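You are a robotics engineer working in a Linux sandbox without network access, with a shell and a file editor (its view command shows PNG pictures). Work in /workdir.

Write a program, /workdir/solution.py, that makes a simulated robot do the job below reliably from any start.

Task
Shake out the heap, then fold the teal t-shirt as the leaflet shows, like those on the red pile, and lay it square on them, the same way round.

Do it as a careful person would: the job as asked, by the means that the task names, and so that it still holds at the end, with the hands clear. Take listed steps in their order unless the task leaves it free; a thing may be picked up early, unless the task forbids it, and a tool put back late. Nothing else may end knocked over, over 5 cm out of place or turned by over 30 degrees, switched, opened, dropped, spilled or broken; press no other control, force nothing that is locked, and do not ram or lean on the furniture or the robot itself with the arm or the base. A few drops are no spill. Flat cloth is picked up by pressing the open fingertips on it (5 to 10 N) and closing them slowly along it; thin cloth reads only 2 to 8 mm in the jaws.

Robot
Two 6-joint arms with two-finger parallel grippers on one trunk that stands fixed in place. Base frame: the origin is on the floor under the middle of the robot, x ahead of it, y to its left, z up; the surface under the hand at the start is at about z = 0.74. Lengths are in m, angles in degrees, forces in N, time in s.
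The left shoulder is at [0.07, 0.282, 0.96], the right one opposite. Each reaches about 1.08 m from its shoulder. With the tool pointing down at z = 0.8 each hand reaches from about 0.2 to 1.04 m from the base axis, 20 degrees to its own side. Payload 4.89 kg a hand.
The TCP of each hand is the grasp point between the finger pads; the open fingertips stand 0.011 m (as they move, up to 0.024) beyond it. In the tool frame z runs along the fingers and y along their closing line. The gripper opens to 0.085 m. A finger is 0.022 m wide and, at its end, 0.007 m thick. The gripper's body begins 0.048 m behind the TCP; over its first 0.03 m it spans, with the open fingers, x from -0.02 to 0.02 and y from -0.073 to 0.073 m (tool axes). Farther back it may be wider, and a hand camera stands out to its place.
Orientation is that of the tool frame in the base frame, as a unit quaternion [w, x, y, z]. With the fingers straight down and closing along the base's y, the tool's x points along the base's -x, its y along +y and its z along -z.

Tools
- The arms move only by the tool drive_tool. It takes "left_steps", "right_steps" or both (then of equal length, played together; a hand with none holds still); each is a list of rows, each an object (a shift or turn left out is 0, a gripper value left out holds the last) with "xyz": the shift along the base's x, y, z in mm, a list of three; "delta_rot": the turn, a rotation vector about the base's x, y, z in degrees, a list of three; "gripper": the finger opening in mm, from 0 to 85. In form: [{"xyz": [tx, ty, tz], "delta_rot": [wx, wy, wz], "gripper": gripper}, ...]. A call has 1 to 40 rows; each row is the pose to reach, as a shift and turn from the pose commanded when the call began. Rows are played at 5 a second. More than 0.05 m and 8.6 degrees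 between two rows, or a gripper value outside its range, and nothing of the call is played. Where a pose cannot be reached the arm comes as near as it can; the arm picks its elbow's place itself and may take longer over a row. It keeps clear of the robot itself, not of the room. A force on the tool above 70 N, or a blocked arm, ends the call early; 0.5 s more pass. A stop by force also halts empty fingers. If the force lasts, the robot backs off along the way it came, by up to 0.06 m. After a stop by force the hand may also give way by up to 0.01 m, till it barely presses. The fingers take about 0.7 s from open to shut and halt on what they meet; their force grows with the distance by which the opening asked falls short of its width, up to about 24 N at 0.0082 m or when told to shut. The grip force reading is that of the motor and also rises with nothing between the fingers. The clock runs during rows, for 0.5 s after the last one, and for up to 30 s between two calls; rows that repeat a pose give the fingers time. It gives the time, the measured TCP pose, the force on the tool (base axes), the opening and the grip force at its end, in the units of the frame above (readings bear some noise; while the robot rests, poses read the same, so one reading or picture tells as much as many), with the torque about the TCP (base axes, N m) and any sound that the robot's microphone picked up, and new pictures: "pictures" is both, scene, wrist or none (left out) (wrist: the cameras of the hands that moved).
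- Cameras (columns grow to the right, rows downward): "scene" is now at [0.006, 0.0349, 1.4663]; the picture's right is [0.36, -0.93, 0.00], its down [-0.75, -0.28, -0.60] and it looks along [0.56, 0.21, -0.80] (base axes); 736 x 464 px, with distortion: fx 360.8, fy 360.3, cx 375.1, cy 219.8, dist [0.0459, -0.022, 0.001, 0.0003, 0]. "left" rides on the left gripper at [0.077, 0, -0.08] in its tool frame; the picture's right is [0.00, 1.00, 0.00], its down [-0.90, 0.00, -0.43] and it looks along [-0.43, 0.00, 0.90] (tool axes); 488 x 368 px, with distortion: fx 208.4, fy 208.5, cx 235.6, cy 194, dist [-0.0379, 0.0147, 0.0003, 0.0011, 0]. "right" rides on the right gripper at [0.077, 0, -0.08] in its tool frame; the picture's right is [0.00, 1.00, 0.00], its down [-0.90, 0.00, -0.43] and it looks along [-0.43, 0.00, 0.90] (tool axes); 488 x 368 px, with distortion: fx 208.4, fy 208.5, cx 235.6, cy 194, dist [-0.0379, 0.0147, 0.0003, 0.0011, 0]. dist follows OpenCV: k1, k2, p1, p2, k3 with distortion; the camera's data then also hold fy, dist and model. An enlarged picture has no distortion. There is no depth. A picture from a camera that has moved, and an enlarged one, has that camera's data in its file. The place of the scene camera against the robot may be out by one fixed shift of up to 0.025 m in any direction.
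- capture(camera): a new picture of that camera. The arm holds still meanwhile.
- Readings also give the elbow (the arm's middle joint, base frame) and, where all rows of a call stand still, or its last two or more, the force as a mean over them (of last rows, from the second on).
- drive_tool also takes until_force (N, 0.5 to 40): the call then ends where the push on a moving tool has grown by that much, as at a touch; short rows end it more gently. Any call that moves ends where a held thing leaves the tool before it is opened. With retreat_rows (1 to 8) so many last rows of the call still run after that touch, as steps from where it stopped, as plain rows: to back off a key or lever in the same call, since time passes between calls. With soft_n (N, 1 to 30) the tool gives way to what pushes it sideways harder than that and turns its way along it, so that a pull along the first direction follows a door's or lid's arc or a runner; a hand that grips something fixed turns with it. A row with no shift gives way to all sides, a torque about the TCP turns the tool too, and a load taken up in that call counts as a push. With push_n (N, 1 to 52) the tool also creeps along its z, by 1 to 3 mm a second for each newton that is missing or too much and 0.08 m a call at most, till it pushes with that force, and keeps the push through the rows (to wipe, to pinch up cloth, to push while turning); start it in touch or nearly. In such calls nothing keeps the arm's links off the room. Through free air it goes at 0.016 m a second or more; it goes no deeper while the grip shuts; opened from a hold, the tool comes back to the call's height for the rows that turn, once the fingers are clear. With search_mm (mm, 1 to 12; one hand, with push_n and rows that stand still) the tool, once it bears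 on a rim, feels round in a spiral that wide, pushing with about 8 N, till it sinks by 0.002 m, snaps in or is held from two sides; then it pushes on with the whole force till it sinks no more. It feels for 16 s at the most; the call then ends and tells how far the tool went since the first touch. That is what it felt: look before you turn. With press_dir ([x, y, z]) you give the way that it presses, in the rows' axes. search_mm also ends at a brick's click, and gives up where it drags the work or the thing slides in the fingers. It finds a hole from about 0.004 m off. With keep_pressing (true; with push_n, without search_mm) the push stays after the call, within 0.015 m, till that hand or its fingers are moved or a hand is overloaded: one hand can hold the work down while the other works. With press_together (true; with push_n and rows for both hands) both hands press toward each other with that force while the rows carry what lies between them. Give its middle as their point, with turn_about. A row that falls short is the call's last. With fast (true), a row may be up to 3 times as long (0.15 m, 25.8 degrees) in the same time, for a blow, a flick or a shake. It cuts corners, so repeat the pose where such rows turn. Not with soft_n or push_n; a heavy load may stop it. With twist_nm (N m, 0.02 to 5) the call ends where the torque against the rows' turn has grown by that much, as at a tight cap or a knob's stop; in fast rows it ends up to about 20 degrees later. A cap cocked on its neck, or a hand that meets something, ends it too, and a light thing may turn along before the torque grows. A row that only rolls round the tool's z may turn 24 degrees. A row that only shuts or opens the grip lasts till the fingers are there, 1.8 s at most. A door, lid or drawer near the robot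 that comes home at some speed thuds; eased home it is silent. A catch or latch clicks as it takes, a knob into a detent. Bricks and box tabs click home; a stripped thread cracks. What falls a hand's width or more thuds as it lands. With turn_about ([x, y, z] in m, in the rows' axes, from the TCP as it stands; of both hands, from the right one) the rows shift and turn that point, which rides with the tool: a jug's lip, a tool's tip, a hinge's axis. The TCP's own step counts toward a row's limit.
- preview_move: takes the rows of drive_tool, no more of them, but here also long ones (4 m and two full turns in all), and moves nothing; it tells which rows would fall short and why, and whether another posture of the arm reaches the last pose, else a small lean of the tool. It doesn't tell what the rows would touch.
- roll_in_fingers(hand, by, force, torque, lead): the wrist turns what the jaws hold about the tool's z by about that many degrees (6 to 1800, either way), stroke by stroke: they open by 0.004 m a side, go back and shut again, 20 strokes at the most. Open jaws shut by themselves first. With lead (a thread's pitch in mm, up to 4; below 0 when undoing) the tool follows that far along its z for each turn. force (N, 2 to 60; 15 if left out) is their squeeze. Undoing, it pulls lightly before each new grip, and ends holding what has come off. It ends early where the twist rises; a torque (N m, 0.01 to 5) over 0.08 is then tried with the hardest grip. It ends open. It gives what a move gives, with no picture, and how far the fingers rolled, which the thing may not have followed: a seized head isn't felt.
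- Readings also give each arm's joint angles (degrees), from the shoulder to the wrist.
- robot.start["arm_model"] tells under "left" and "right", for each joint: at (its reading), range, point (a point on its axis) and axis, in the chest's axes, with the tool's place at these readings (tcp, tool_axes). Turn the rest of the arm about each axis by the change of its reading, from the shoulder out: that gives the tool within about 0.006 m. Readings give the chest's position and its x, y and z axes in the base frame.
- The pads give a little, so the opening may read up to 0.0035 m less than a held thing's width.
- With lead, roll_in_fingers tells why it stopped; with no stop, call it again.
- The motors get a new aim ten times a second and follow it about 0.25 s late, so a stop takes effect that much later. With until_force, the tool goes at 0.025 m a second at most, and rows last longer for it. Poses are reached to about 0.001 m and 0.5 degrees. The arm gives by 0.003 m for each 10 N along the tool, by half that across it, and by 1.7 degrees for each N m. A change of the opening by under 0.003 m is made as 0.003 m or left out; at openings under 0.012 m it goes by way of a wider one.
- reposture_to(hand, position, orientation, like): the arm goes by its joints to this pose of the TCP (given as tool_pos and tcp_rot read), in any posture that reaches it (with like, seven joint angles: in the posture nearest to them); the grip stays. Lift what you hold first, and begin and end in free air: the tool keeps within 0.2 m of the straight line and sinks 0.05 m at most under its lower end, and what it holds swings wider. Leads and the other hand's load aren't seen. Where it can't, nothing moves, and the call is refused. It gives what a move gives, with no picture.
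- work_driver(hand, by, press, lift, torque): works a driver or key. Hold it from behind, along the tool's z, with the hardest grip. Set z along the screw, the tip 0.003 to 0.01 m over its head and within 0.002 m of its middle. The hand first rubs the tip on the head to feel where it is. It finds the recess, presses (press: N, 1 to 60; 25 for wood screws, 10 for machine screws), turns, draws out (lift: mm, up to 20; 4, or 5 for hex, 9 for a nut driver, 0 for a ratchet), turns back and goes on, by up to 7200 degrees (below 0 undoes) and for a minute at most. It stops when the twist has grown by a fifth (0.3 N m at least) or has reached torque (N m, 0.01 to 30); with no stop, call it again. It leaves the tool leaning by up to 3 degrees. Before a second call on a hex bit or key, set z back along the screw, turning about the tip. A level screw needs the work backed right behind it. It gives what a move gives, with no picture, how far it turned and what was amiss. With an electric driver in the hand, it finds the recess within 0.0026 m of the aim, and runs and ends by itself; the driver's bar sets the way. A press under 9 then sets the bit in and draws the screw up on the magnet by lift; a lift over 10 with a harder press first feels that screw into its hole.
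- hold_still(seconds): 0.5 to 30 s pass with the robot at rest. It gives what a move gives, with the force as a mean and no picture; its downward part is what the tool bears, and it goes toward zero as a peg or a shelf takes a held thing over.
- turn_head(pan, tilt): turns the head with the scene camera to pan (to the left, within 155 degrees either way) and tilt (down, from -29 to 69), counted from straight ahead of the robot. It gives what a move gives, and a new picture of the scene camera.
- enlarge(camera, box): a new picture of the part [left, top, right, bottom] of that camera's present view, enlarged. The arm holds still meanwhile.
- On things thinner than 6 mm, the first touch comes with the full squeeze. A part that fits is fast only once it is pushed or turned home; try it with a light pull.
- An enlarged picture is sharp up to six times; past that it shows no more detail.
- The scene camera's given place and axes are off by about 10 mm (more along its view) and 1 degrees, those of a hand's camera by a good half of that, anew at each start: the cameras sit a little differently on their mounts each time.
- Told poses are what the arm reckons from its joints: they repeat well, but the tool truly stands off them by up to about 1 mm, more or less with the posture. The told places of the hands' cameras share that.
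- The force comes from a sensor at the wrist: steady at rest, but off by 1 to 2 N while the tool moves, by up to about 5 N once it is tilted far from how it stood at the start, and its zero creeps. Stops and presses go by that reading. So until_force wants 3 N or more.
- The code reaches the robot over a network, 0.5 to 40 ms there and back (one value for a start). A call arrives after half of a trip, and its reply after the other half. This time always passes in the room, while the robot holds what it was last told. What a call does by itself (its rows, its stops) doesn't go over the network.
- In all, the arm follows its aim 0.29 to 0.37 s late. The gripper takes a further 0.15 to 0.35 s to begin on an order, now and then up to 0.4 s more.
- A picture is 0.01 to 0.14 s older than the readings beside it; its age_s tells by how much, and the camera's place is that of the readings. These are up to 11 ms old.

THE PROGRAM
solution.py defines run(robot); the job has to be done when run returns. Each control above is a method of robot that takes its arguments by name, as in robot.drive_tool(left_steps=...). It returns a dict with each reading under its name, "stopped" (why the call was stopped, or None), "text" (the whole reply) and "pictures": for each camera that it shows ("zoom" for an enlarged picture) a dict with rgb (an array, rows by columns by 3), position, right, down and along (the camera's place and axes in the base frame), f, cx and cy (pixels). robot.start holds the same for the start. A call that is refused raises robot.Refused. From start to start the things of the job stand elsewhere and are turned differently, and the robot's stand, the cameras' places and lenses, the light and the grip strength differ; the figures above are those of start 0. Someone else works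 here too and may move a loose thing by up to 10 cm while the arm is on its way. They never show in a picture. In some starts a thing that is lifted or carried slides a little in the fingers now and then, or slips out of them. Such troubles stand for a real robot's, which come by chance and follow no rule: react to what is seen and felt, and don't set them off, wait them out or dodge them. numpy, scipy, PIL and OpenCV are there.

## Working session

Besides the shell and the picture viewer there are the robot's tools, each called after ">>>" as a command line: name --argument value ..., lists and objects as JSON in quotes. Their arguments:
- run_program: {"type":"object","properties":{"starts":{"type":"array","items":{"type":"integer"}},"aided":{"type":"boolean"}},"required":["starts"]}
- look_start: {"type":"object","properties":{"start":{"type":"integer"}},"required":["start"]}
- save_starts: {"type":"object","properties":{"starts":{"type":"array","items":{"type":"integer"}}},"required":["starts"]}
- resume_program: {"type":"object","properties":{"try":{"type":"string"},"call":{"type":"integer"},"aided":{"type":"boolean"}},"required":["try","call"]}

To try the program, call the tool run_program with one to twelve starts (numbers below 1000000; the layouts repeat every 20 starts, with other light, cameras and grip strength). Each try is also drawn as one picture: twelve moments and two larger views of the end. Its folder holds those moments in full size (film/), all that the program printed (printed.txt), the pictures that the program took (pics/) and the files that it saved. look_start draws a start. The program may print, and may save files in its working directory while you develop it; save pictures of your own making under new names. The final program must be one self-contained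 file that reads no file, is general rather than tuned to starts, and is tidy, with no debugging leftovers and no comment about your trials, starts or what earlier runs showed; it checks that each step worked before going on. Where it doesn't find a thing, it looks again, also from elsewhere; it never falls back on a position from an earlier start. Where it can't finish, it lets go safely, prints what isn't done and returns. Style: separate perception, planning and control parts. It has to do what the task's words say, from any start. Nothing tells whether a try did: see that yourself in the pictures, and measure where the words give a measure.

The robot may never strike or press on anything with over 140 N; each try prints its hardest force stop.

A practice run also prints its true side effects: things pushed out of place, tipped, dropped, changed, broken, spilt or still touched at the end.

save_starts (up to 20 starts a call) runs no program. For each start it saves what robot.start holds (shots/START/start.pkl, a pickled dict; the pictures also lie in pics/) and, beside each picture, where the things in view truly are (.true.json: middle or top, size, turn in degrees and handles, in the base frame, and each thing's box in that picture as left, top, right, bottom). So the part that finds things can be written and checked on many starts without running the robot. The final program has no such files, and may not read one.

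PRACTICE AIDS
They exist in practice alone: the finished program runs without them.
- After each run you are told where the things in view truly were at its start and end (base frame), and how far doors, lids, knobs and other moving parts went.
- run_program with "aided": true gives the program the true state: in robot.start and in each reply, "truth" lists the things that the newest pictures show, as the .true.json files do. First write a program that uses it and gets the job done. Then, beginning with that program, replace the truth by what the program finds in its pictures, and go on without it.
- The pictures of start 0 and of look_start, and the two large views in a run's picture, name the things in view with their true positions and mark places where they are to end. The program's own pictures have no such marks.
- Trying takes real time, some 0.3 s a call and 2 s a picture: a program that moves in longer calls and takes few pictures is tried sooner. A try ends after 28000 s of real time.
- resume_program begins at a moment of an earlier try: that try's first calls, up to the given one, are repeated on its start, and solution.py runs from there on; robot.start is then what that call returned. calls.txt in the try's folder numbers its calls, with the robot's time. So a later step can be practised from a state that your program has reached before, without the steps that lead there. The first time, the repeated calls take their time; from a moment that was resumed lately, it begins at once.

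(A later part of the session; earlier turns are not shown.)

```bash
cd /workdir; cat src/d_*.py
```

```text
# ---------------------------------------------------------------- planning: what the arms can do

SIDE = {"left": 1, "right": -1}
ARM_BASE = {hand: np.array([0.06, 0.42 * side]) for hand, side in SIDE.items()}
SHOULDER_Z = 0.96
HAND_CAMERA = np.array([0.077, 0.0, -0.08])  # in the tool frame
LEAST_STRETCH, FULL_STRETCH = 0.156, 0.806
ARM_CLEARANCE = 0.072  # from the middle of the wrist's links to an obstacle
HOVER = 0.08
REST = {hand: Pose(np.array([0.55, 0.29 * side, 1.2]), attitude()) for hand, side in SIDE.items()}
ASIDE = {hand: Pose(np.array([0.35, 0.7 * side, 1.2]), attitude()) for hand, side in SIDE.items()}
SHOW_FINGERS = [((0.62, 0.36, 0.91), (0.38, -0.30, 0.91)), ((0.38, 0.34, 0.91), (0.36, -0.08, 0.91)),
                ((0.56, 0.34, 1.12), (0.60, 0.05, 0.91))]


def other(hand):
    return HANDS[1 - HANDS.index(hand)]


def over(xy, height):
    return at_height(xy, TABLE_Z + height)


def together(steps):
    """Turns a list of {hand: pose} into one way for each hand."""
    return {hand: [step[hand] for step in steps] for hand in steps[0]}


def wrist_links(hand, pose):
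    """The middles of an arm's last links, from the fourth joint on, and the heading of its plane."""
    along = pose.rot.apply([0, 0, 1])
    wrist = pose.tcp - 0.242 * along
    reach = wrist[:2] - ARM_BASE[hand]
    out = heading(azimuth(reach) + SIDE[hand] * math.degrees(math.asin(min(1.0, 0.134 / np.hypot(*reach)))))
    fourth = wrist - 0.1 * unit(np.cross(along, at_height(left_of(out), 0)))
    aside = SIDE[hand] * at_height(left_of(out), 0)
    return np.array([fourth, fourth + 0.09 * aside, fourth + 0.15 * aside, wrist, pose.tcp - 0.12 * along]), out


def stretch(hand, pose):
    """How far an arm has to stretch between its second and fourth joints for a pose."""
    links, out = wrist_links(hand, pose)
    return math.hypot((links[0, :2] - ARM_BASE[hand]) @ out, links[0, 2] - SHOULDER_Z)


def clearance(hand, pose, obstacle):
    return spatial.distance.cdist(wrist_links(hand, pose)[0], obstacle).min(initial=math.inf)


def within_reach(hand, pose, obstacle):
    """The same fingertips, with the wrist leant as little as the arm's reach and the room for it take."""
    directions = (azimuth(ARM_BASE[hand] - pose.tip[:2]), 180, 135, 90)
    for lean, toward in itertools.product(range(0, 61, 2), directions):
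        leant = replace(pose, rot=attitude(0, lean, toward) * attitude().inv() * pose.rot)
        if stretch(hand, leant) < FULL_STRETCH and clearance(hand, leant, obstacle) > ARM_CLEARANCE:
            return leant
    raise Spoiled("a place was out of reach")


def way_to_rest(hand, pose, rest):
    """Up and away, unwinding the wrist the way it was wound."""
    yaw = wrap(azimuth(pose.rot.apply([-1, 0, 0])), azimuth(pose.tip[:2] - ARM_BASE[hand]))
    between = at_height(0.7 * pose.tip + 0.3 * rest.tip, max(1.03, pose.tip[2]))
    return [Pose(between, attitude(yaw / 2)), rest]


def showing_pose(hand, spot, eye):
    """Shut fingers at a spot, turned so that the head camera sees their tips from the side."""
    ray = spot - eye
    steep = math.degrees(math.atan2(np.hypot(*ray[:2]), -ray[2]))
    return Pose(spot, attitude(azimuth(ray) - 90 * SIDE[hand], max(0.0, 60 - steep), azimuth(ray)), 0)


def viewing_pose(spot, yaw):
    """The hand camera right above a spot and looking down on it."""
    rot = attitude(yaw, 14, yaw)
    return Pose(at_height(spot, 1.13) - rot.apply(HAND_CAMERA - TIP * UP), rot, 85)


@dataclass
class Grasp:
    """A pinch at the cloth's edge: a point of the edge, the way out of the cloth, and the jaws."""
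    edge: np.ndarray
    outward: np.ndarray
    about: float = 0.0  # of the two yaws that shut the jaws along `outward`, the one nearer to this
    width: float = 0.030
    rim: float = 0.006  # cloth left under the outer fingertip

    @property
    def yaw(self):
        return wrap(azimuth(self.outward) - 90, self.about, 180)

    @property
    def spot(self):
        return self.edge - self.outward * (self.rim + self.width / 2)

    @property
    def held(self):
        """The point of the cloth that comes under the inner fingertip."""
        return self.edge - self.outward * (self.rim + self.width)

    def pose(self, height):
        return Pose(over(self.spot, height), attitude(self.yaw), self.width * 1000)

    def is_free(self, hand, scene, tried):
        """Whether the hand can get at the spot, and has not just failed there."""
        return (LEAST_STRETCH < stretch(hand, self.pose(0)) < FULL_STRETCH and scene.table.margin(self.edge) > 0
                and clearance(hand, self.pose(0), scene.obstacles) > ARM_CLEARANCE - 0.015
                and outside(scene.leaflet, self.spot) > 0.07 and outside(scene.pile, self.spot) > 0.025
                and all(np.linalg.norm(self.spot - spot) > 0.02 for spot in tried))


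# ---------------------------------------------------------------- planning: shaking out

SHIRT_LENGTH = HALF_PATTERN["neck"][0]
SHIRT_DIAGONAL = 0.53
HEM_HOLD = 0.14
HEM_DEPTH = SHIRT_LENGTH - 0.02  # how deep the shirt hangs from its hem
DRAG = 0.04
LAY_STROKE = (0.014, 0.01)  # the fingertips' heights at the start and the end of a stroke


def corner_grasp(hand, outline, merit, scene, tried, yaw=0):
    """A pinch at the point of an outline with the most merit that the hand can get at, or None."""
    for tip in outline[np.argsort(-merit)[:len(outline) // 2]]:
        nearby = outline[np.linalg.norm(outline - tip, axis=1) < 0.04].mean(0)
        if np.linalg.norm(tip - nearby) < 0.002 or outside(outline, nearby) > 0:
            continue
        grasp = Grasp(tip, unit(tip - nearby), azimuth(tip - ARM_BASE[hand]) / 2 - SIDE[hand] * yaw, 0.036, 0.010)
        if grasp.is_free(hand, scene, tried):
            return grasp
    return None


def far_end(hand, outline, point, scene, tried):
    return corner_grasp(hand, outline, np.linalg.norm(outline - point[:2], axis=1), scene, tried)


def two_corners(outline, scene, tried):
    """Pinches at the corner that stands out farthest from the robot and at the end opposite it, or None."""
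    aside = outline[:, 1] - middle_of(outline)[1]
    merit = outline[:, 0] + 0.5 * np.abs(aside)
    hand = "left" if aside[np.argmax(merit)] > 0 else "right"
    first = corner_grasp(hand, outline, merit, scene, tried)
    second = first and far_end(other(hand), outline, first.edge, scene, tried)
    if not second or (first.spot - second.spot)[1] * SIDE[hand] < 0.15:
        return None
    return {hand: first, other(hand): second}


def hem_corners(outline, corner, scene, tried):
    """Pinches at a corner of the hem and at where the hem must end, or None."""
    ends = sorted(corner.world([[0, 0], [2 * HALF_PATTERN["hem"][1] + 0.02, 0]]), key=lambda xy: -xy[1])
    grasps = {hand: corner_grasp(hand, outline, -np.linalg.norm(outline - end, axis=1), scene, tried, 60)
              for hand, end in zip(HANDS, ends)}
    if all(grasps.values()):
        gap = grasps["left"].spot - grasps["right"].spot
        if gap[1] > 0.05 and 0.2 < np.linalg.norm(gap) < 0.34:
            return grasps
    return None


def sleeve_ends(outline, angle, scene, tried):
    """Pinches at the two sides of the chest of a roughly spread shirt with this heading, or None."""
    along = outline @ heading(angle)
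    below = along < along.max() - 0.13
    grasps = {hand: corner_grasp(hand, outline, side * outline[:, 1] - below, scene, tried)
              for hand, side in SIDE.items()}
    return grasps if all(grasps.values()) and grasps["left"].spot[1] - grasps["right"].spot[1] > 0.2 else None


def hem_grasps(hem, apart):
    """Two pinches on a hem, `apart` to either side of its middle, with the hand cameras outward."""
    across = left_of(heading(wrap(hem.angle, 0, 180)))
    return {hand: Grasp(hem.origin + side * apart * across, -heading(hem.angle), -90 * side)
            for hand, side in SIDE.items()}


def spread_line(scene):
    """The y at which the spread shirt lies clear of the pile and the leaflet."""
    return min(max(scene.left_of_things(0.285, 0.25), 0.05), scene.table.left - 0.28)


def near_end(scene):
    """The x at which the spread shirt begins."""
    return max(scene.table.near + 0.035, 0.29)


def hem_line(scene, onward):
    """The x at which the hem is let go after a lay away from the robot (onward 1) or toward it (-1)."""
    if onward > 0:
        ridge = scene.leaflet_face[np.argmax(scene.leaflet_face @ [0, 1, 1])]
        nearest = max(scene.table.near, 0.2) + HEM_DEPTH + DRAG
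        return max(nearest, min(near_end(scene) + HEM_DEPTH, ridge[0] - 0.07))
    base_x, base_y = ARM_BASE["left"]
    clear_of_base = base_x + math.sqrt(max(0.0, 0.27 ** 2 - (base_y - spread_line(scene) - HEM_HOLD) ** 2))
    return max(near_end(scene) + 0.02, clear_of_base + 0.045)


def trail_way(scene):
    """Lifts the shirt by one point, then lays it down in a long trail across the table."""
    x = max(scene.table.near + 0.24, 0.45)
    end = min(max(scene.left_of_things(0.04, -1.0), -0.14) + SHIRT_DIAGONAL + 0.03, scene.table.left - 0.07)
    return [Pose(over((x, end - back * SHIRT_DIAGONAL), rise * SHIRT_DIAGONAL + 0.03), attitude())
            for back, rise in ((0.96, 1.05), (0.94, 0.9), (0.47, 0.37), (0.0, 0.0))]


def curtain(x, y, height, span, yaw):
    """Both hands side by side, `span` apart; each is turned outward by `yaw`."""
    return {hand: Pose(over((x, y + side * span / 2), height), attitude(-yaw * side)) for hand, side in SIDE.items()}


def lay_steps(start, end, y, depth, span, yaw):
    """Lets cloth that hangs `depth` deep touch down at x = start and draws it out to x = end."""
    return [curtain(start + share * (end - start), y, rise * depth + 0.022, span, yaw)
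            for share, rise in ((0.0, 1.02), (0.14, 0.87), (0.55, 0.38), (0.93, 0.02), (1.0, 0.0))]


def hem_lay_ways(x, onward, span, scene):
    """Rests the sleeves on the shirt's back first, so that they come on top when it is laid on its front."""
    y, end = spread_line(scene), hem_line(scene, onward)
    back = [curtain(x + onward * ahead, y, rise * HEM_DEPTH + 0.022, span, 90)
            for ahead, rise in ((0.14, 1.02), (-0.14, 0.4), (-0.16, 0.75))]
    return together(back), together(lay_steps(end - onward * (HEM_DEPTH + DRAG), end, y, HEM_DEPTH, span, 90))


def stroke_way(start, end, yaw, heights):
    """Shut fingers pass just over the cloth, which lays down whatever stands up."""
    places = [(start, 0.06), (start, heights[0]), (end, heights[1]), (end + 0.01 * unit(end - start), 0.07)]
    return [Pose(over(xy, height), attitude(yaw), 0) for xy, height in places]


def hem_stroke_ways(hem, apart, heights):
    """Strokes outward over a hem that has been let go, which unroll it; its frame heads into the cloth."""
    return {hand: stroke_way(grasp.edge - 0.085 * grasp.outward, grasp.edge + 0.005 * grasp.outward, grasp.yaw, heights)
            for hand, grasp in hem_grasps(hem, apart).items()}


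# ---------------------------------------------------------------- planning: folding

HEM_FLAP, COLLAR_PART = 0.209, 0.239  # the shirt's length to either side of the last fold
HEM_APART = 0.074
# The way of a fold as shares of its travel, of the flap's width (for the height) and of the wrist's lean.
FOLD_ARC = [(0.15, 0.3, 0.0), (0.35, 0.62, 0.2), (0.5, 0.75, 0.45), (0.7, 0.6, 0.7), (0.88, 0.3, 0.9), (1.0, 0.0, 1.0)]
FOLDING_Y = 0.10  # both hands reach the left side of a shirt that lies no farther left
SLEEVE_STROKE, CUFF_STROKE = (0.011, 0.009), (0.018, 0.014)  # before and after a side is folded in
HEM_STROKES = [(0.033, 0.025), (0.03, 0.021)]


def right_side(angle):
    """The side (+1 its left, -1 its right) that a shirt with this heading has on the robot's right."""
    return -1 if abs(wrap(angle)) < 90 else 1


def folding_shift(shirt, scene):
    """How to draw the shirt once its right side is folded in, or None.

    That brings the other side into both hands' reach, and unrolls a sleeve that lies tucked under it.
    """
    x, y = shirt.frame.world([SHIRT_LENGTH / 2, 0])
    goal = max(scene.left_of_things(0.13, 0.182), FOLDING_Y - (0.16 if shirt.tucked else 0.04))
    if y < max(goal + 0.02, goal if shirt.tucked else FOLDING_Y):
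        return None
    return np.array([min(0.0, near_end(scene) + SHIRT_LENGTH / 2 - x), goal - y])


@dataclass
class Flap:
    """A pinched part of the shirt and the line that it is folded over."""
    grasp: Grasp
    line: Frame  # heads across the fold line, the way the flap goes
    short: float  # what the bend and the pinch take up
    lean: float
    height: float

    def mirrored(self, xy):
        return self.line.world(self.line.local(xy) * [-1, 1])

    @property
    def outward(self):
        return self.mirrored(self.grasp.edge + self.grasp.outward) - self.mirrored(self.grasp.edge)

    @property
    def turn(self):
        return wrap(azimuth(self.outward) - azimuth(self.grasp.outward), 0, 180)

    def way(self):
        """Over the fold line in an arc; the jaws turn to the mirror image of their line."""
        radius = -self.line.local(self.grasp.held)[0]
        travel = self.line.turn([2 * radius - self.short, 0])
        return [Pose(over(self.grasp.spot + travel * share, rise * radius + self.height * share),
                     attitude(self.grasp.yaw + self.turn * share, self.lean * tilt, azimuth(self.outward)), 0)
                for share, rise, tilt in FOLD_ARC]

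    def stroke(self, heights):
        edge = self.mirrored(self.grasp.edge)
        return stroke_way(edge - 0.07 * self.outward, edge + 0.005 * self.outward, self.grasp.yaw + self.turn, heights)


def sleeve_frame(shirt, side):
    """Lies on the armhole and heads along the sleeve's middle line."""
    return Frame(shirt.frame.world([0.34, 0.15 * side]), shirt.frame.angle + 113 * side)


def sleeve_stroke_way(shirt, side):
    """A stroke outward over a sleeve, which turns back a cuff that lies folded over."""
    sleeve = sleeve_frame(shirt, side)
    return stroke_way(*sleeve.world([[-0.02, 0], [0.11, 0]]), wrap(sleeve.angle - 90, 0, 180), SLEEVE_STROKE)


def cuff_grasp(shirt, side):
    """A pinch where the outline crosses the sleeve's middle line."""
    sleeve = sleeve_frame(shirt, side)
    out, aside = sleeve.local(shirt.outline).T
    k = np.argmin(np.abs(aside) + (out < -0.05))
    along = unit(np.subtract(*shirt.outline.take([k + 8, k - 8], axis=0, mode="wrap")))
    return Grasp(shirt.outline[k], left_of(along) * np.sign(left_of(along) @ heading(sleeve.angle)))


def slack_in(shirt):
    """How much narrower than its pattern the spread shirt lies; the side folds draw that out again."""
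    return max(0.0, 2 * HALF_PATTERN["hem"][1] - shirt.half_width(1) - shirt.half_width(-1))


def side_fold_line(shirt, side, second, slack):
    """The first line is measured from the shirt's middle, the second from the first fold."""
    v = 2 * FOLD_V - shirt.half_width(-side) - 0.45 * slack if second else FOLD_V - 0.25 * slack
    return Frame(shirt.frame.world([0, side * v]), shirt.frame.angle - 90 * side)


def side_flaps(shirt, side, line):
    """The cuff's and the hem corner's flap by hand; the hand on that side takes the farther one."""
    corner = shirt.corners["hem", side] + shirt.frame.turn([0.016, 0])
    sleeve = Flap(cuff_grasp(shirt, side), line, 0.014, 25, 0.02)
    hem = Flap(Grasp(corner, shirt.frame.turn([0, side])), line, 0.006, 15, 0.02)
    own = "left" if shirt.frame.turn([0, side])[1] > 0 else "right"
    sleeve_hand = own if sleeve.grasp.edge[0] > hem.grasp.edge[0] else other(own)
    return {sleeve_hand: sleeve, other(sleeve_hand): hem}


def hem_fold_line(strip):
    return Frame(strip.frame.world([strip.ends()[1] - COLLAR_PART, 0]), strip.frame.angle)


def hem_flaps(strip):
    middle = strip.frame.local((strip.corners["hem", 1] + strip.corners["hem", -1]) / 2)[1]
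    hem = Frame(strip.frame.world([strip.ends()[0], middle]), strip.frame.angle)
    return {hand: Flap(grasp, hem_fold_line(strip), 0.004, 8, 0.026)
            for hand, grasp in hem_grasps(hem, HEM_APART).items()}


def release_way(pose, onward):
    """Strokes on over the tab that was held, so that it falls flat."""
    return [pose.moved(at_height(reach * onward, rise))
            for reach, rise in ((0.02, 0.006), (0.045, 0.016), (0.045, 0.06))]


# ---------------------------------------------------------------- planning: turning over

TWIST_LAG, TWIST_BACK = 13.0, 10.0  # how far a packet lags behind the fingers that turn it, and its top twists
SCOOP_LEAN, SCOOP_SKEW, SCOOP_OPENING = 54.0, 15.0, 0.042
SCOOP_INSIDE = (-0.005, -0.001, 0.003, 0.006)  # the lower fingertip's way in under the packet's edge
SCOOP_U = 0.16  # from the packet's folded end
LAY_HEIGHT, LAY_SKEW = 0.02, 10.0  # how the fingers stand over the pile at the end of the lay
LAY_END = 0.11  # from the pile's middle to its folded end
# How far ahead of the pile's folded end the hands begin the lay, and where their wrists lean; the best first.
LAY_CHOICES = list(itertools.product((0.015, 0.025, 0.04, 0.06), (75, 65, 55, 45)))
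BODY_MARGIN = 0.015  # the room that a lay must leave toward the robot's own body


def turning_angle(y):
    """The packet's heading at which both wrists are farthest from their limits."""
    return 180.5 + 115 * y


def turning_place(scene):
    """Where the packet has room on both sides, with its collar toward the robot."""
    y = max(scene.left_of_things(0.245, 0.16), 0.03)
    return Frame(np.array([max(0.555, scene.table.near + 0.2), y]), turning_angle(y))


def swing_way(start, goal):
    """Open fingers turn the packet beyond the goal, since it lags, and then back, which untwists its top."""
    turn, shift = wrap(goal.angle - start.angle, 90), goal.origin - start.origin
    beyond, back = (np.clip(turn / 30, -1, 1) * angle for angle in (TWIST_LAG, TWIST_BACK))
    shares = np.linspace(0, 1, 2 + int(max(abs(turn + beyond) / 8, np.linalg.norm(shift) / 0.015)))
    steps = [(share, share * (turn + beyond)) for share in shares]
    steps += [(1, turn + beyond - share * back) for share in (0, 0.5, 1, 1)]
    return [Pose(over(start.origin + share * shift, 0.002), attitude(40 - turn / 2 + yaw), 85) for share, yaw in steps]


def is_placed(packet, scene):
    goal = turning_place(scene)
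    return abs(wrap(goal.angle - packet.frame.angle)) < 8 and np.linalg.norm(goal.origin - packet.frame.origin) < 0.025


def side_hold(frame, hand, u, v, height, roll, toward):
    """Fingers that point in from a packet's side and are rolled about themselves: 0 before the turn, 180 after."""
    side = SIDE[hand]
    return Pose(over(frame.world([u, side * v]), height),
                attitude(frame.angle - side * (180 - roll), SCOOP_LEAN, frame.angle + side * toward), 0)


@dataclass
class Scoop:
    """A grip on a packet's side by its faces: the lower finger slides under it along the table."""
    packet: Box
    hand: str

    @property
    def frame(self):
        """Lies on the folded end and heads away from the collar."""
        return Frame(self.packet.frame.world([-self.packet.length / 2, 0]), wrap(self.packet.frame.angle - 180))

    def pose(self, inside, height, opening=SCOOP_OPENING):
        """The pose with the lower fingertip `inside` the edge and `height` over the table."""
        side, middle = SIDE[self.hand], self.packet.frame
        skew = SCOOP_SKEW + side * wrap(turning_angle(middle.origin[1]) - middle.angle)
        edge = side_hold(self.frame, self.hand, -SCOOP_U, self.packet.width / 2, height, skew, 90 + skew)
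        inward = at_height(-heading(self.frame.angle + side * (90 + skew)), 0)
        up = inward * math.cos(math.radians(SCOOP_LEAN)) + UP * math.sin(math.radians(SCOOP_LEAN))
        shorter = edge.rot.apply([0, 0, 0.013 * (opening / 0.085) ** 2.2])
        return edge.moved(inward * inside + up * (opening / 2 + 0.007) + shorter, opening * 1000)

    def approach(self):
        angle, side = self.frame.angle, SIDE[self.hand]
        halfway = attitude(angle - 90 * side, SCOOP_LEAN / 2, angle + 90 * side)
        return [replace(self.pose(-0.03, 0.16), rot=halfway), self.pose(-0.015, 0.06)]

    def way_in(self, floor):
        return [self.pose(inside, floor) for inside in SCOOP_INSIDE]


@dataclass
class Hold:
    """The packet between both hands: half their distance, and how deep it hangs from them."""
    half: float
    depth: float

    def poses(self, frame, u, height, roll, toward):
        return {hand: side_hold(frame, hand, u, self.half, height, roll, toward) for hand in HANDS}

    def lift(self, frame):
        """Raises the collar end until the packet hangs."""
        d, skew = self.depth + 0.01, SCOOP_SKEW
        steps = [(-0.88 * d, 0.38 * d, skew + 15, 90 + 0.8 * skew), (-0.66 * d, 0.75 * d, skew + 35, 90 + 0.5 * skew),
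                 (-0.46 * d, 1.05 * d, 70, 90), (-0.46 * d, d + PILE_HEIGHT + 0.05, 90, 90)]
        return together([self.poses(frame, *step) for step in steps])

    def touching(self, frame, ahead, toward, above=0.0):
        """The folded end hangs down on the pile's."""
        return self.poses(frame, ahead - LAY_END, PILE_HEIGHT + self.depth - 0.005 + above, 185, toward)

    def carry_and_lay(self, pile, ahead, toward):
        """The way to over the pile, and the way on which the packet rolls down toward the pile's collar."""
        beside = Frame(pile.origin + [0.12, 0.16], pile.angle)
        end = self.depth - LAY_END
        steps = [(ahead + 0.027 - LAY_END, PILE_HEIGHT + self.depth - 0.025, 180, toward + 3),
                 (end - 0.022, PILE_HEIGHT + LAY_HEIGHT + 0.025, 180 - LAY_SKEW, 90 - LAY_SKEW),
                 (end, PILE_HEIGHT + LAY_HEIGHT, 180 - LAY_SKEW, 90 - LAY_SKEW)]
        return (together([self.touching(frame, ahead, toward, 0.02) for frame in (beside, pile)]),
                together([self.touching(pile, ahead, toward), *(self.poses(pile, *step) for step in steps)]))


# ---------------------------------------------------------------- planning: tidying on the pile

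COLLAR_GOAL = Collar(0.047, -0.047, 0.109, 0.095)
# Where the front is drawn: along the pile, at what height over it, and by what shares sideways and ahead.
SMOOTHING = [(0.078, 0.013, 1.1, 1.0), (0.025, 0.017, 0.6, 0.0)]
PAT_SPOTS = [(u, v) for v in (0.025, 0.07) for u in (-0.09, -0.04, 0.01, 0.06)] + [(0.09, 0.045)]
PAT_HEIGHT, CLEAR_HEIGHT = 0.008, 0.058  # over the pile


def touch_way(pile, hand, places, height):
    """Shut fingers come down on the first of some (u, v) on the hand's side, go along them and rise."""
    steps = [(places[0], CLEAR_HEIGHT), *((place, height) for place in places for _ in range(2)),
             (places[-1], CLEAR_HEIGHT)]
    return [side_hold(pile.frame, hand, u, v, PILE_HEIGHT + rise, 180, 90) for (u, v), rise in steps]


def needs_smoothing(collar):
    return not collar.is_open(0.083, 0.008) or collar.front < COLLAR_GOAL.front - 0.007


def smoothing_ways(pile, collar):
    """Fingertips on the shoulders, then on the chest, draw the collar's points to their places."""
    ahead = np.clip(COLLAR_GOAL.front - collar.front, 0.0, 0.012)
    ways = {hand: [] for hand in HANDS}
    for hand, side in SIDE.items():
        point, goal = side * getattr(collar, hand), side * getattr(COLLAR_GOAL, hand)
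        v, aside = np.clip(point + 0.015, 0.04, 0.07), np.clip(goal - point, -0.025, 0.025)
        for u, height, sideways, onward in SMOOTHING:
            ways[hand] += touch_way(pile, hand, [(u, v), (u + onward * ahead, v + sideways * aside)], height)
    return ways


def patting_ways(pile):
    """Presses the rolls out of the folds, from the middle outward."""
    return {hand: [pose for spot in PAT_SPOTS for pose in touch_way(pile, hand, [spot], PAT_HEIGHT)] for hand in HANDS}
```

```bash
cd /workdir; cat src/e_*.py
```

```text
# ---------------------------------------------------------------- control: arms and cameras

class Arms:
    """Moves the two hands through poses given in the base frame."""

    def __init__(self, robot):
        self.robot = robot
        self.reading = robot.start
        self.obstacles = np.zeros((0, 3))  # points that the wrists keep clear of

    def pose(self, hand):
        w, x, y, z = self.reading[hand + "_tcp_rot"]
        rot = Rotation.from_quat([x, y, z, w])
        return Pose(np.array(self.reading[hand + "_tool_pos"]) + rot.apply([0, 0, TIP]), rot)

    def holds(self, hand, least=0.0006):
        return least < self.reading[hand + "_opening"] < 0.018

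    def check_hold(self, hands, when):
        if not all(self.holds(hand) for hand in hands):
            raise Spoiled(f"the shirt was not in the fingers {when}")

    def _steps(self, tracks):
        steps = {}
        for hand, track in tracks.items():
            now, rows = self.pose(hand), []
            for pose in track:
                rows.append({"xyz": ((pose.tcp - now.tcp) * 1000).tolist(),
                             "delta_rot": (pose.rot * now.rot.inv()).as_rotvec(degrees=True).tolist()})
                if pose.grip is not None:
                    rows[-1]["gripper"] = float(pose.grip)
            steps[hand + "_steps"] = rows
        return steps

    def play(self, tracks, **options):
        """Plays one pose a row; False if the robot stopped early."""
        for first in range(0, len(next(iter(tracks.values()))), 40):
            part = {hand: track[first:first + 40] for hand, track in tracks.items()}
            try:
                self.reading = self.robot.drive_tool(**self._steps(part), **options)
            except self.robot.Refused as refusal:
                raise Spoiled(f"a move was refused: {refusal}") from refusal
            if self.reading["stopped"]:
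                return False
        return True

    def tracks(self, ways, stride, twist):
        """Rows that lead the hands together through their waypoints in even steps."""
        now = {hand: self.pose(hand) for hand in ways}
        tracks = {hand: [] for hand in ways}
        for goals in zip(*ways.values()):
            goals = dict(zip(ways, goals))
            turns = {hand: (goals[hand].rot * now[hand].rot.inv()).as_rotvec() for hand in ways}
            count = max(1, *(math.ceil(max(np.linalg.norm(goals[hand].tcp - now[hand].tcp) / stride,
                                           math.degrees(np.linalg.norm(turns[hand])) / twist) - 1e-6)
                             for hand in ways))
            for hand, goal in goals.items():
                for share in np.arange(1, count + 1) / count:
                    tracks[hand].append(Pose(now[hand].tip + share * (goal.tip - now[hand].tip),
                                             Rotation.from_rotvec(share * turns[hand]) * now[hand].rot, goal.grip))
            now = goals
        return tracks

    def reachable(self, ways):
        return {hand: [within_reach(hand, pose, self.obstacles) for pose in (way if isinstance(way, list) else [way])]
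                for hand, way in ways.items()}

    def could_follow(self, ways):
        """Asks the robot, without moving, whether the hands can go through these waypoints."""
        reply = self.robot.preview_move(**self._steps(self.tracks(self.reachable(ways), 0.08, 20.0)))
        return not any(f"{hand} hand would fall short" in reply for hand in ways)

    def attempt(self, ways, speed):
        """Goes through waypoints at about `speed` m/s; True if the last ones were reached."""
        ways = self.reachable(ways)
        fast = speed > 0.225
        tracks = self.tracks(ways, speed / 5, 20.0 if fast else 8.0)
        return self.play(tracks, fast=fast) and all(self.is_at(hand, way[-1]) for hand, way in ways.items())

    def move(self, ways, speed):
        if not self.attempt(ways, speed):
            raise Spoiled("a hand did not get where it had to go")

    def is_at(self, hand, goal):
        now = self.pose(hand)
        return np.linalg.norm(now.tip - goal.tip) < 0.015 and (now.rot * goal.rot.inv()).magnitude() < 0.15

    def rise(self, hands, height, speed=0.3):
        self.attempt({hand: self.pose(hand).moved(height * UP) for hand in hands}, speed)

    def rest(self, hands=HANDS, poses=REST):
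        """Both hands at once; if they block each other, the one that has crossed over goes first."""
        away = [hand for hand in hands if not self.is_at(hand, poses[hand])]
        if not away or self.attempt({hand: way_to_rest(hand, self.pose(hand), poses[hand]) for hand in away}, 0.65):
            return
        order = sorted(hands, key=lambda hand: SIDE[hand] * self.pose(hand).tip[1])
        for hand in order[1:]:
            self.attempt({hand: ASIDE[hand]}, 0.4)
        for hand in order:
            self.attempt({hand: poses[hand]}, 0.4)

    def set_grip(self, hands, opening):
        self.play({hand: [replace(self.pose(hand), grip=opening)] for hand in hands})

    def pinch(self, widths, force=7.5):
        """Presses the open fingertips on the cloth and shuts them along it."""
        self.play({hand: [replace(self.pose(hand), grip=grip) for grip in (width, width, 0)]
                   for hand, width in widths.items()}, push_n=force, press_dir=[0, 0, -1])

    def tauten(self, widest, step, slack):
        """Draws the hands apart until the cloth between them pulls, then eases off; gives their distance."""
        gap = self.pose("left").tip - self.pose("right").tip
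        apart = at_height(unit(gap[:2]), 0)
        shifts = np.arange(step, max(2 * step, (widest - np.linalg.norm(gap)) / 2), step)
        self.play({hand: [self.pose(hand).moved(side * shift * apart) for shift in shifts]
                   for hand, side in SIDE.items()}, until_force=3)
        self.play({hand: [self.pose(hand).moved(-side * slack * apart)] for hand, side in SIDE.items()})
        return np.linalg.norm(self.pose("left").tip - self.pose("right").tip)

    def shake(self, hands, swing):
        self.play({hand: [within_reach(hand, self.pose(hand).moved(share * np.array(swing)), self.obstacles)
                          for share in (1, -0.7, 1, -0.7, 0, 0)] for hand in hands}, fast=True)
        self.check_hold(hands, "after shaking")


class Eyes:
    """The head camera, calibrated on the robot's own fingertips, and the hand cameras."""

    def __init__(self, robot):
        self.robot = robot
        self.error = np.zeros(6)
        self.wide = None

    def aim(self, pan):
        self.wide = self.robot.turn_head(pan=pan, tilt=50)["pictures"]["scene"]

    def whole(self):
        return View(self.robot.capture(camera="scene")["pictures"]["scene"], self.error)

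    def around(self, points):
        box = View(self.wide, self.error).box_around(points)
        return View(self.robot.enlarge(camera="scene", box=box)["pictures"]["zoom"], self.error)

    def from_hand(self, hand):
        return View(self.robot.capture(camera=hand)["pictures"][hand])

    def calibrate(self, arms):
        sightings, self.error = [], np.zeros(6)
        for spots in 2 * SHOW_FINGERS:
            if len(sightings) >= 5:
                break
            arms.attempt({hand: showing_pose(hand, np.array(spot), self.wide["position"])
                          for hand, spot in zip(HANDS, spots)}, 0.6)
            arms.set_grip(HANDS, 0)
            for hand in HANDS:
                pose = arms.pose(hand)
                view = self.around(pose.tip + 0.07 * np.vstack([np.eye(3), -np.eye(3)]))
                found = find_fingertip(view, pose)
                if found:
                    sightings.append((view.picture, pose, *found))
        if len(sightings) < 3:
            raise Trouble("the head camera does not see the fingertips")
        self.error = fit_mount_error(sightings)
```

```bash
cd /workdir; cat src/f_*.py
```

```text
# ---------------------------------------------------------------- control: the job

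MOST_STEPS = 90
MOST_LAYS = 6  # in a row, before the shirt is shaken out from the beginning
MOST_TURNS = 4  # times that it is laid on the pile
MOST_SMOOTHINGS = 4
HEAD_PANS = (3, 28, -22)
FLAT_MISFIT = 0.018
PACKET_LEAST, PACKET_MOST = (0.21, 0.165), (0.262, 0.203)  # its length and width before it is turned over
ROLLED_SHARE, CREASED_SHARE = 0.017, 0.03  # creases that call for another stroke, and for folding anew
RELEASE_OPENING = 22


class Job:
    """Looks at the shirt before each step, and does what its shape then calls for."""

    def __init__(self, robot):
        self.arms, self.eyes = Arms(robot), Eyes(robot)
        self.scene = None
        self.view = None
        self.pile = None      # the pile's rectangle as the hand camera measured it
        self.folds = 0        # folds begun since the shirt lay flat
        self.heading = 0.0    # where its collar points
        self.slack = 0.0      # how loosely it lay before the first fold
        self.lays = []        # by which holds it was laid since it was last a heap or folded
        self.stroked = []     # the sides whose sleeve was stroked since it was last laid
        self.strokes = []     # strokes over the folded-up hem that are still allowed
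        self.turns = 0        # times that it was laid on the pile
        self.failures = 0     # spoiled steps in a row
        self.tried = []       # spots that were pinched since the shirt was last lifted
        self.done = False

    def do(self):
        self.survey()
        for _ in range(MOST_STEPS):
            try:
                self.step()
                self.failures, self.tried = 0, []
            except Spoiled:
                self.failures += 1
                self.let_go()
            if self.done:
                return
        raise Trouble("too many steps went wrong")

    def step(self):
        outline = self.look(PACKET_TOP if self.folds == 3 else FLAT_TOP)
        shape = self.recognise(outline)
        if shape is None or self.failures >= 3:
            self.shake_out(outline)
        elif self.folds < 2:
            self.fold_side(shape)
        elif self.folds == 2:
            self.fold_hem(shape)
        elif self.strokes and crease_share(self.view, shape) > ROLLED_SHARE:
            self.stroke_hem(Frame(shape.frame.world([-shape.length / 2, 0]), shape.frame.angle))
        elif not is_placed(shape, self.scene):
            self.swing_round(shape)
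        elif not self.pile:
            self.measure_pile()
        else:
            self.turn_onto_pile(shape)

    def recognise(self, outline):
        """The shirt's neat shape after the last fold or, if that did not come off, before it; else None."""
        for self.folds in sorted({self.folds, max(self.folds - 1, 0), 0}, reverse=True):
            shape = self.as_packet(outline) if self.folds == 3 else self.as_flat(outline)
            if shape:
                self.heading = shape.frame.angle
                return shape
        return None

    def as_flat(self, outline):
        right = right_side(self.heading)
        shirt = fit_pattern(outline, [right, -right][:self.folds], [self.heading] if self.folds else (0, 180))
        if self.folds:
            return shirt if shirt.misfit < FLAT_MISFIT + 0.004 else None
        right = right_side(shirt.frame.angle)
        flat = shirt.misfit < FLAT_MISFIT and not (right in shirt.tucked and right in self.stroked)
        return shirt if flat and abs(wrap(shirt.frame.angle, 0, 180)) < 20 and print_share(self.view) < 0.005 else None

    def as_packet(self, outline):
        packet = fit_box(outline, self.heading)
        size = np.array([packet.length, packet.width])
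        square = (size > PACKET_LEAST).all() and (size < PACKET_MOST).all() and packet.beyond(outline) < 0.015
        return packet if square and (self.strokes or crease_share(self.view, packet) < CREASED_SHARE) else None

    # ---- looking

    def survey(self):
        """Finds the table, the leaflet, the pile and the shirt, from other head poses if need be."""
        for pan in HEAD_PANS:
            self.eyes.aim(pan)
            self.eyes.calibrate(self.arms)
            for poses in (REST, ASIDE):
                self.arms.rest(poses=poses)
                view = self.eyes.whole()
                table = find_table(view)
                scene = Scene(table, find_leaflet(view, table), find_pile(view, table))
                if scene.pile is not None and find_shirt(view, scene, TABLE_Z) is not None:
                    self.scene, self.pile = scene, None
                    return
        raise Trouble("the teal shirt or the red pile is nowhere in sight")

    def look(self, height=FLAT_TOP, hands=HANDS):
        """The shirt's outline as it lies now, seen with the given hands out of the way."""
        self.arms.rest(hands)
        view = self.eyes.whole()
        if len(hands) == 2:
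            self.update_scene(view)
        rough = find_shirt(view, self.scene, TABLE_Z + height)
        if rough is not None:
            self.view = self.eyes.around([over(xy + margin, 0) for xy in rough[::5] for margin in (-0.04, 0.04)])
            outline = find_shirt(self.view, self.scene, TABLE_Z + height)
            return rough if outline is None else outline
        self.let_go()
        self.survey()
        raise Spoiled("the shirt was out of sight")

    def update_scene(self, view):
        table, pile = self.scene.table, find_pile(view, self.scene.table)
        if pile is None or area_of(pile) < 0.03:
            pile = self.scene.pile
        if spatial.distance.directed_hausdorff(pile, self.scene.pile)[0] > 0.008:
            self.pile = None
        self.scene = Scene(table, find_leaflet(view, table), pile)
        self.arms.obstacles = self.scene.obstacles

    def measure(self, spot, mask, height):
        """Outlines of a colour's patch near a spot, from the right hand's camera turned both ways."""
        outlines = []
        for yaw in (-80, 100):
            pose = viewing_pose(spot, yaw)
            self.arms.move({"right": [replace(pose, rot=attitude(10)), pose] if yaw > 0 else pose}, 0.6)
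            self.view = self.eyes.from_hand("right")
            found = [o for o in blobs(self.view, mask(self.view), TABLE_Z + height, 0.015)
                     if np.linalg.norm(o.mean(0) - spot) < 0.16]
            if not found:
                raise Spoiled("the hand camera did not see the top of the pile")
            outlines.append(found[0])
        return outlines

    def measure_pile(self):
        outlines = self.measure(middle_of(self.scene.pile), red_mask, PILE_HEIGHT - 0.01)
        self.pile = Box(mean_frame([fit_box(o, collar_heading(o)).frame for o in outlines]), *PACKET_SIZE)

    # ---- taking and leaving

    def pinch(self, grasps, height):
        """Gives the hands whose pinch came up empty."""
        self.arms.move({hand: grasp.pose(HOVER) for hand, grasp in grasps.items()}, 0.5)
        self.arms.move({hand: grasp.pose(height) for hand, grasp in grasps.items()}, 0.15)
        self.arms.pinch({hand: grasp.width * 1000 for hand, grasp in grasps.items()})
        return [hand for hand in grasps if not self.arms.holds(hand)]

    def take(self, grasps):
        """Pinches crumpled cloth; where the fingers come up empty, once more, wider and farther in."""
        self.tried += [grasp.spot for grasp in grasps.values()]
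        empty = self.pinch(grasps, 0.005)
        if empty:
            self.arms.rise(empty, HOVER)
            self.pinch({hand: replace(grasps[hand], width=0.05, rim=grasps[hand].rim + 0.012) for hand in empty}, 0.002)
        self.arms.check_hold(grasps, "after a pinch")

    def take_by_top(self, hand, spot):
        """Comes down on a heap until it bears, and grips what is under the fingers."""
        self.arms.move({hand: Pose(over(spot, 0.16), attitude(), 50)}, 0.5)
        self.arms.move({hand: Pose(over(spot, 0.07), attitude(), 50)}, 0.2)
        self.arms.play({hand: [Pose(over(spot, height), attitude()) for height in (0.035, 0.0)]}, until_force=3)
        self.arms.set_grip([hand], 0)
        self.arms.check_hold([hand], "after a grip on the heap")

    def leave(self, hands):
        self.arms.set_grip(hands, 45)
        self.arms.rise(hands, 0.1)

    def let_go(self):
        """Sets down whatever the hands hold on the free part of the table, and clears away."""
        holding = [hand for hand in HANDS if self.arms.holds(hand)]
        tips = np.array([self.arms.pose(hand).tip for hand in holding])
        if holding and self.scene and tips[:, 2].max() > TABLE_Z + 0.05:
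            self.arms.rest([hand for hand in HANDS if hand not in holding], ASIDE)
            shift = at_height([self.scene.table.near + 0.25, spread_line(self.scene)] - tips.mean(0)[:2], 0)
            self.arms.attempt({hand: self.arms.pose(hand).moved(shift + max(0, 0.98 - tip[2]) * UP)
                               for hand, tip in zip(holding, tips)}, 0.2)
            self.arms.attempt({hand: replace(self.arms.pose(hand), tip=over(self.arms.pose(hand).tip, 0.08))
                               for hand in holding}, 0.2)
        low = [hand for hand in HANDS if self.arms.pose(hand).tip[2] < 0.95]
        self.arms.set_grip(HANDS, 45)
        if low:
            self.arms.rise(low, 0.1, 0.2)
            self.arms.rest(low)
        self.arms.rest()

    # ---- shaking out

    def shake_out(self, outline):
        """One round of shaking and laying, by the best hold that the shirt offers.

        Hung by its sleeves, the shirt frees its hem; hung by its hem, it can be laid flat on its front.
        """
        self.folds, self.stroked = 0, []
        after_hem = self.lays[-1:] == ["hem"]
        spread = area_of(outline) > 0.055 and len(self.lays) < MOST_LAYS
        hem = find_hem(outline) if spread or not after_hem else None
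        corner = find_hem_corner(self.view, outline)
        if spread and after_hem and (grasps := sleeve_ends(outline, self.heading, self.scene, self.tried)):
            self.lay_by_corners(grasps)
        elif hem and abs(wrap(hem.angle, 0, 180)) < 50 and self.are_free(grasps := hem_grasps(hem, HEM_HOLD)):
            self.lay_by_hem(grasps)
        elif spread and corner and (grasps := hem_corners(outline, corner, self.scene, self.tried)):
            self.lay_by_hem(grasps)
        elif spread and (grasps := two_corners(outline, self.scene, self.tried)):
            self.lay_by_corners(grasps)
        else:
            self.lays = []
            self.find_two_ends(outline)
            self.lay_by_corners()

    def are_free(self, grasps):
        return all(grasp.is_free(hand, self.scene, self.tried) for hand, grasp in grasps.items())

    def trail(self, hand):
        """Lifts what the hand holds, shakes it, and lays it down drawn out."""
        top, *down = trail_way(self.scene)
        start = self.arms.pose(hand).tip
        self.arms.move({hand: [Pose(over(0.7 * start + 0.3 * top.tip, 0.33), attitude()), top]}, 0.35)
        self.arms.shake([hand], (0, 0, -0.055))
        self.arms.move({hand: down}, 0.3)
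        self.arms.check_hold([hand], "at the end of a trail")
        self.tried = []

    def take_far_end(self, hand, outline, point):
        grasp = far_end(hand, outline, point, self.scene, self.tried)
        if not grasp:
            raise Spoiled("no end of the shirt was in reach")
        self.take({hand: grasp})

    def find_two_ends(self, outline):
        """What trails farthest behind a held point is a corner: gets one such into each hand."""
        centre = outline.mean(0)
        hand = "left" if centre[1] > -0.1 else "right"
        if hand == "right":
            self.arms.rest(["left"], ASIDE)
        self.take_by_top(hand, centre)
        self.trail(hand)
        held = self.arms.pose(hand).tip
        self.leave([hand])
        self.arms.rest([hand])
        self.take_far_end("left", self.look(), held)
        self.trail("left")
        self.take_far_end("right", self.look(hands=["right"]), self.arms.pose("left").tip)

    def hang(self, x, depth, widest, yaw):
        """Raises the shirt between both hands, draws it taut and shakes it; gives the hands' distance."""
        span = np.linalg.norm(self.arms.pose("left").tip - self.arms.pose("right").tip) - 0.02
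        self.arms.rise(HANDS, 0.08, 0.22)
        self.arms.move(curtain(x, spread_line(self.scene), depth + 0.07, min(span, widest - 0.05), yaw), 0.3)
        span = self.arms.tauten(widest, 0.005, 0.008)
        self.arms.shake(HANDS, (0.04, 0, 0.04))
        return span

    def lay_by_corners(self, grasps=None):
        """Hangs the shirt by two points, which the hands may hold already, and lays it down toward the robot."""
        if grasps:
            self.take(grasps)
        depth, end = 0.34, max(self.scene.table.near + 0.07, 0.35)
        span = self.hang(end + 0.6 * depth, depth, SHIRT_DIAGONAL, 0)
        self.arms.move(together(lay_steps(end + depth + DRAG, end, spread_line(self.scene), depth, span, 0)), 0.3)
        self.leave(HANDS)
        self.lays.append("corners")

    def lay_by_hem(self, grasps):
        """Hangs the shirt by its hem, sees which way it faces, and lays it on its front."""
        x, y = near_end(self.scene) + 0.22, spread_line(self.scene)
        self.take(grasps)
        span = self.hang(x, HEM_DEPTH, 2 * HEM_HOLD + 0.02, 90)
        self.view = self.eyes.around([over((x, y + aside), height)
                                      for aside in (-0.27, 0.27) for height in (0.04, 0.52)])
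        onward = -1 if print_share(self.view) > 0.008 else 1
        for ways in hem_lay_ways(x, onward, span, self.scene):
            self.arms.move(ways, 0.3)
        self.arms.check_hold(HANDS, "when it was laid down")
        self.arms.set_grip(HANDS, RELEASE_OPENING)
        self.arms.move({hand: release_way(self.arms.pose(hand), np.array([onward, 0])) for hand in HANDS}, 0.15)
        self.heading = azimuth([-onward, 0])
        self.lays.append("hem")
        hem = Frame(np.array([hem_line(self.scene, onward) + 0.02 * onward, y]), self.heading)
        self.stroke(hem_stroke_ways(hem, HEM_HOLD - 0.01, LAY_STROKE))

    def stroke(self, ways):
        self.arms.move({hand: way[0] for hand, way in ways.items()}, 0.4)
        self.arms.move(ways, 0.12)

    # ---- folding

    def fold(self, flaps, height, least):
        """Pinches again where the jaws read less than `least`, which means that layers are missing."""
        thin = list(flaps)
        for again in (False, True):
            if again:
                self.arms.set_grip(thin, 30)
            self.pinch({hand: flaps[hand].grasp for hand in thin}, height)
            thin = [hand for hand in thin if not self.arms.holds(hand, least)]
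            if not thin:
                break
        self.arms.check_hold(flaps, "after a pinch")
        self.folds, self.lays = self.folds + 1, []
        self.arms.move({hand: flap.way() for hand, flap in flaps.items()}, 0.17)
        self.arms.check_hold(flaps, "at the end of a fold")
        self.arms.set_grip(flaps, RELEASE_OPENING)
        self.arms.move({hand: release_way(self.arms.pose(hand), heading(flap.line.angle))
                        for hand, flap in flaps.items()}, 0.12)

    def fold_side(self, shirt):
        """Folds in the side on the robot's right first; the other once both hands can reach it."""
        right = right_side(shirt.frame.angle)
        side = -right if self.folds else right
        if self.folds and (shift := folding_shift(shirt, self.scene)) is not None:
            self.draw_right(shirt, right, shift)
        elif side in shirt.tucked and side not in self.stroked:
            self.stroked.append(side)
            self.stroke({"left" if self.folds else "right": sleeve_stroke_way(shirt, side)})
        else:
            self.slack = self.slack if self.folds else slack_in(shirt)
            flaps = side_flaps(shirt, side, side_fold_line(shirt, side, self.folds, self.slack))
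            self.fold(flaps, 0.005, 0.001)
            hand, sleeve = next(iter(flaps.items()))
            self.arms.move({hand: sleeve.stroke(CUFF_STROKE)}, 0.12)

    def draw_right(self, shirt, side, shift):
        """Presses on the folded right side with both hands and draws the shirt toward it."""
        spots = sorted((shirt.frame.world([u, 0.055 * side]) for u in (0.11, 0.33)), key=lambda xy: xy[0])
        poses = {hand: Pose(over(spot, 0.006), attitude(), 25) for hand, spot in zip(HANDS, spots)}
        self.arms.move({hand: pose.moved(HOVER * UP, 25) for hand, pose in poses.items()}, 0.5)
        self.arms.move(poses, 0.15)
        steps = np.linspace(np.zeros(3), at_height(shift, 0), 10)
        self.arms.play({hand: [self.arms.pose(hand).moved(step) for step in steps] for hand in HANDS}, push_n=4)
        self.arms.rise(HANDS, HOVER)

    def fold_hem(self, strip):
        self.strokes = list(HEM_STROKES)
        self.fold(hem_flaps(strip), 0.007, 0.0029)
        self.stroke_hem(hem_fold_line(strip))

    def stroke_hem(self, fold_line):
        hem = Frame(fold_line.world([HEM_FLAP, 0]), fold_line.angle + 180)
        self.stroke(hem_stroke_ways(hem, HEM_APART, self.strokes.pop(0)))

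    # ---- turning over

    def swing_round(self, packet):
        """Presses the open fingers on the packet and turns it on the table till both hands can scoop it."""
        goal = turning_place(self.scene)
        way = swing_way(packet.frame, goal)
        self.arms.move({"right": way[0].moved(HOVER * UP, 85)}, 0.5)
        self.arms.move({"right": way[0]}, 0.15)
        self.heading, self.strokes = goal.angle, []
        self.arms.play({"right": way}, push_n=4)
        self.arms.rise(["right"], HOVER)

    def scoop_up(self, packet):
        scoops = {hand: Scoop(packet, hand) for hand in HANDS}
        self.arms.move({hand: scoop.approach() for hand, scoop in scoops.items()}, 0.5)
        self.arms.move({hand: scoop.pose(-0.015, 0.006) for hand, scoop in scoops.items()}, 0.15)
        self.arms.play({hand: [scoop.pose(-0.015, -0.006)] for hand, scoop in scoops.items()}, until_force=3)
        touch = np.mean([self.arms.pose(hand).tip[2] - scoop.pose(0, 0).tip[2] for hand, scoop in scoops.items()])
        height = np.clip(touch + 0.0007, -0.001, 0.002)
        self.arms.play({hand: scoop.way_in(height) for hand, scoop in scoops.items()})
        self.arms.set_grip(HANDS, 0)
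        self.arms.check_hold(HANDS, "after scooping")
        half = self.arms.tauten(packet.width - 0.02, 0.0015, 0.003) / 2
        frame = scoops["left"].frame
        return frame, Hold(half, -np.mean([frame.local(self.arms.pose(hand).tip)[0] for hand in HANDS]))

    def check_hanging(self, hold):
        """A layer that the fingers have missed unfolds and hangs down."""
        tips = [self.arms.pose(hand).tip for hand in HANDS]
        view = self.eyes.around([tip + [0, aside, rise]
                                 for tip in tips for aside in (-0.1, 0.1) for rise in (0.1, -0.3)])
        if hanging_depth(view, *tips) > hold.depth + 0.045:
            raise Spoiled("the shirt came unfolded")

    def choose_lay(self, hold):
        """The best carry and lay that keep the hands clear of the robot's own shoulder."""
        for ahead, toward in LAY_CHOICES:
            carry, lay = hold.carry_and_lay(self.pile.frame, ahead - BODY_MARGIN, toward)
            if self.arms.could_follow({hand: carry[hand] + lay[hand] for hand in HANDS}):
                return hold.carry_and_lay(self.pile.frame, ahead, toward)
        raise Trouble("the hands cannot get over the pile")

    def turn_onto_pile(self, packet):
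        frame, hold = self.scoop_up(packet)
        self.folds = 0
        self.arms.move(hold.lift(frame), 0.2)
        self.check_hanging(hold)
        carry, lay = self.choose_lay(hold)
        self.arms.move(carry, 0.22)
        self.arms.check_hold(HANDS, "over the pile")
        self.arms.move(lay, 0.13)
        self.slip_out()
        self.tidy()
        self.inspect()

    def slip_out(self):
        """Draws the loosened fingers out sideways."""
        self.arms.set_grip(HANDS, RELEASE_OPENING)
        outward = {hand: heading(self.pile.frame.angle + side * (90 - LAY_SKEW)) for hand, side in SIDE.items()}
        ways = {hand: [self.arms.pose(hand).moved(at_height(reach * way, rise))
                       for reach, rise in ((0.05, 0.004), (0.06, 0.06))] for hand, way in outward.items()}
        if not self.arms.attempt(ways, 0.06):
            self.arms.move(ways, 0.06)

    # ---- tidying on the pile

    def look_on_pile(self):
        self.arms.rest()
        outlines = self.measure(self.pile.frame.origin, teal_mask, PILE_HEIGHT + 0.016)
        self.arms.rest()
        return outlines

    def touch(self, ways, speed):
        self.arms.move({hand: [way[0].moved(0.04 * UP, 0), way[0]] for hand, way in ways.items()}, 0.4)
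        self.arms.move(ways, speed)

    def tidy(self):
        """Spreads the gathered front until the collar lies open in its place, then pats the shirt flat."""
        for _ in range(MOST_SMOOTHINGS):
            collar = find_collar(self.look_on_pile(), self.pile)
            if not needs_smoothing(collar):
                break
            self.touch(smoothing_ways(self.pile, collar), 0.12)
        self.touch(patting_ways(self.pile), 0.22)

    def inspect(self):
        """A shirt with a flaw is shaken out and folded anew; the last time, it is left as it lies."""
        self.turns += 1
        outlines = self.look_on_pile()
        found = " and ".join(flaws(self.view, outlines, self.pile))
        if found:
            raise (Spoiled if self.turns < MOST_TURNS else Trouble)(found)
        self.done = True


def run(robot):
    job = Job(robot)
    try:
        job.do()
    except Trouble as trouble:
        with contextlib.suppress(Trouble):
            job.let_go()
        print(f"Not done: the shirt does not lie neatly folded on the pile, since {trouble}.")
```

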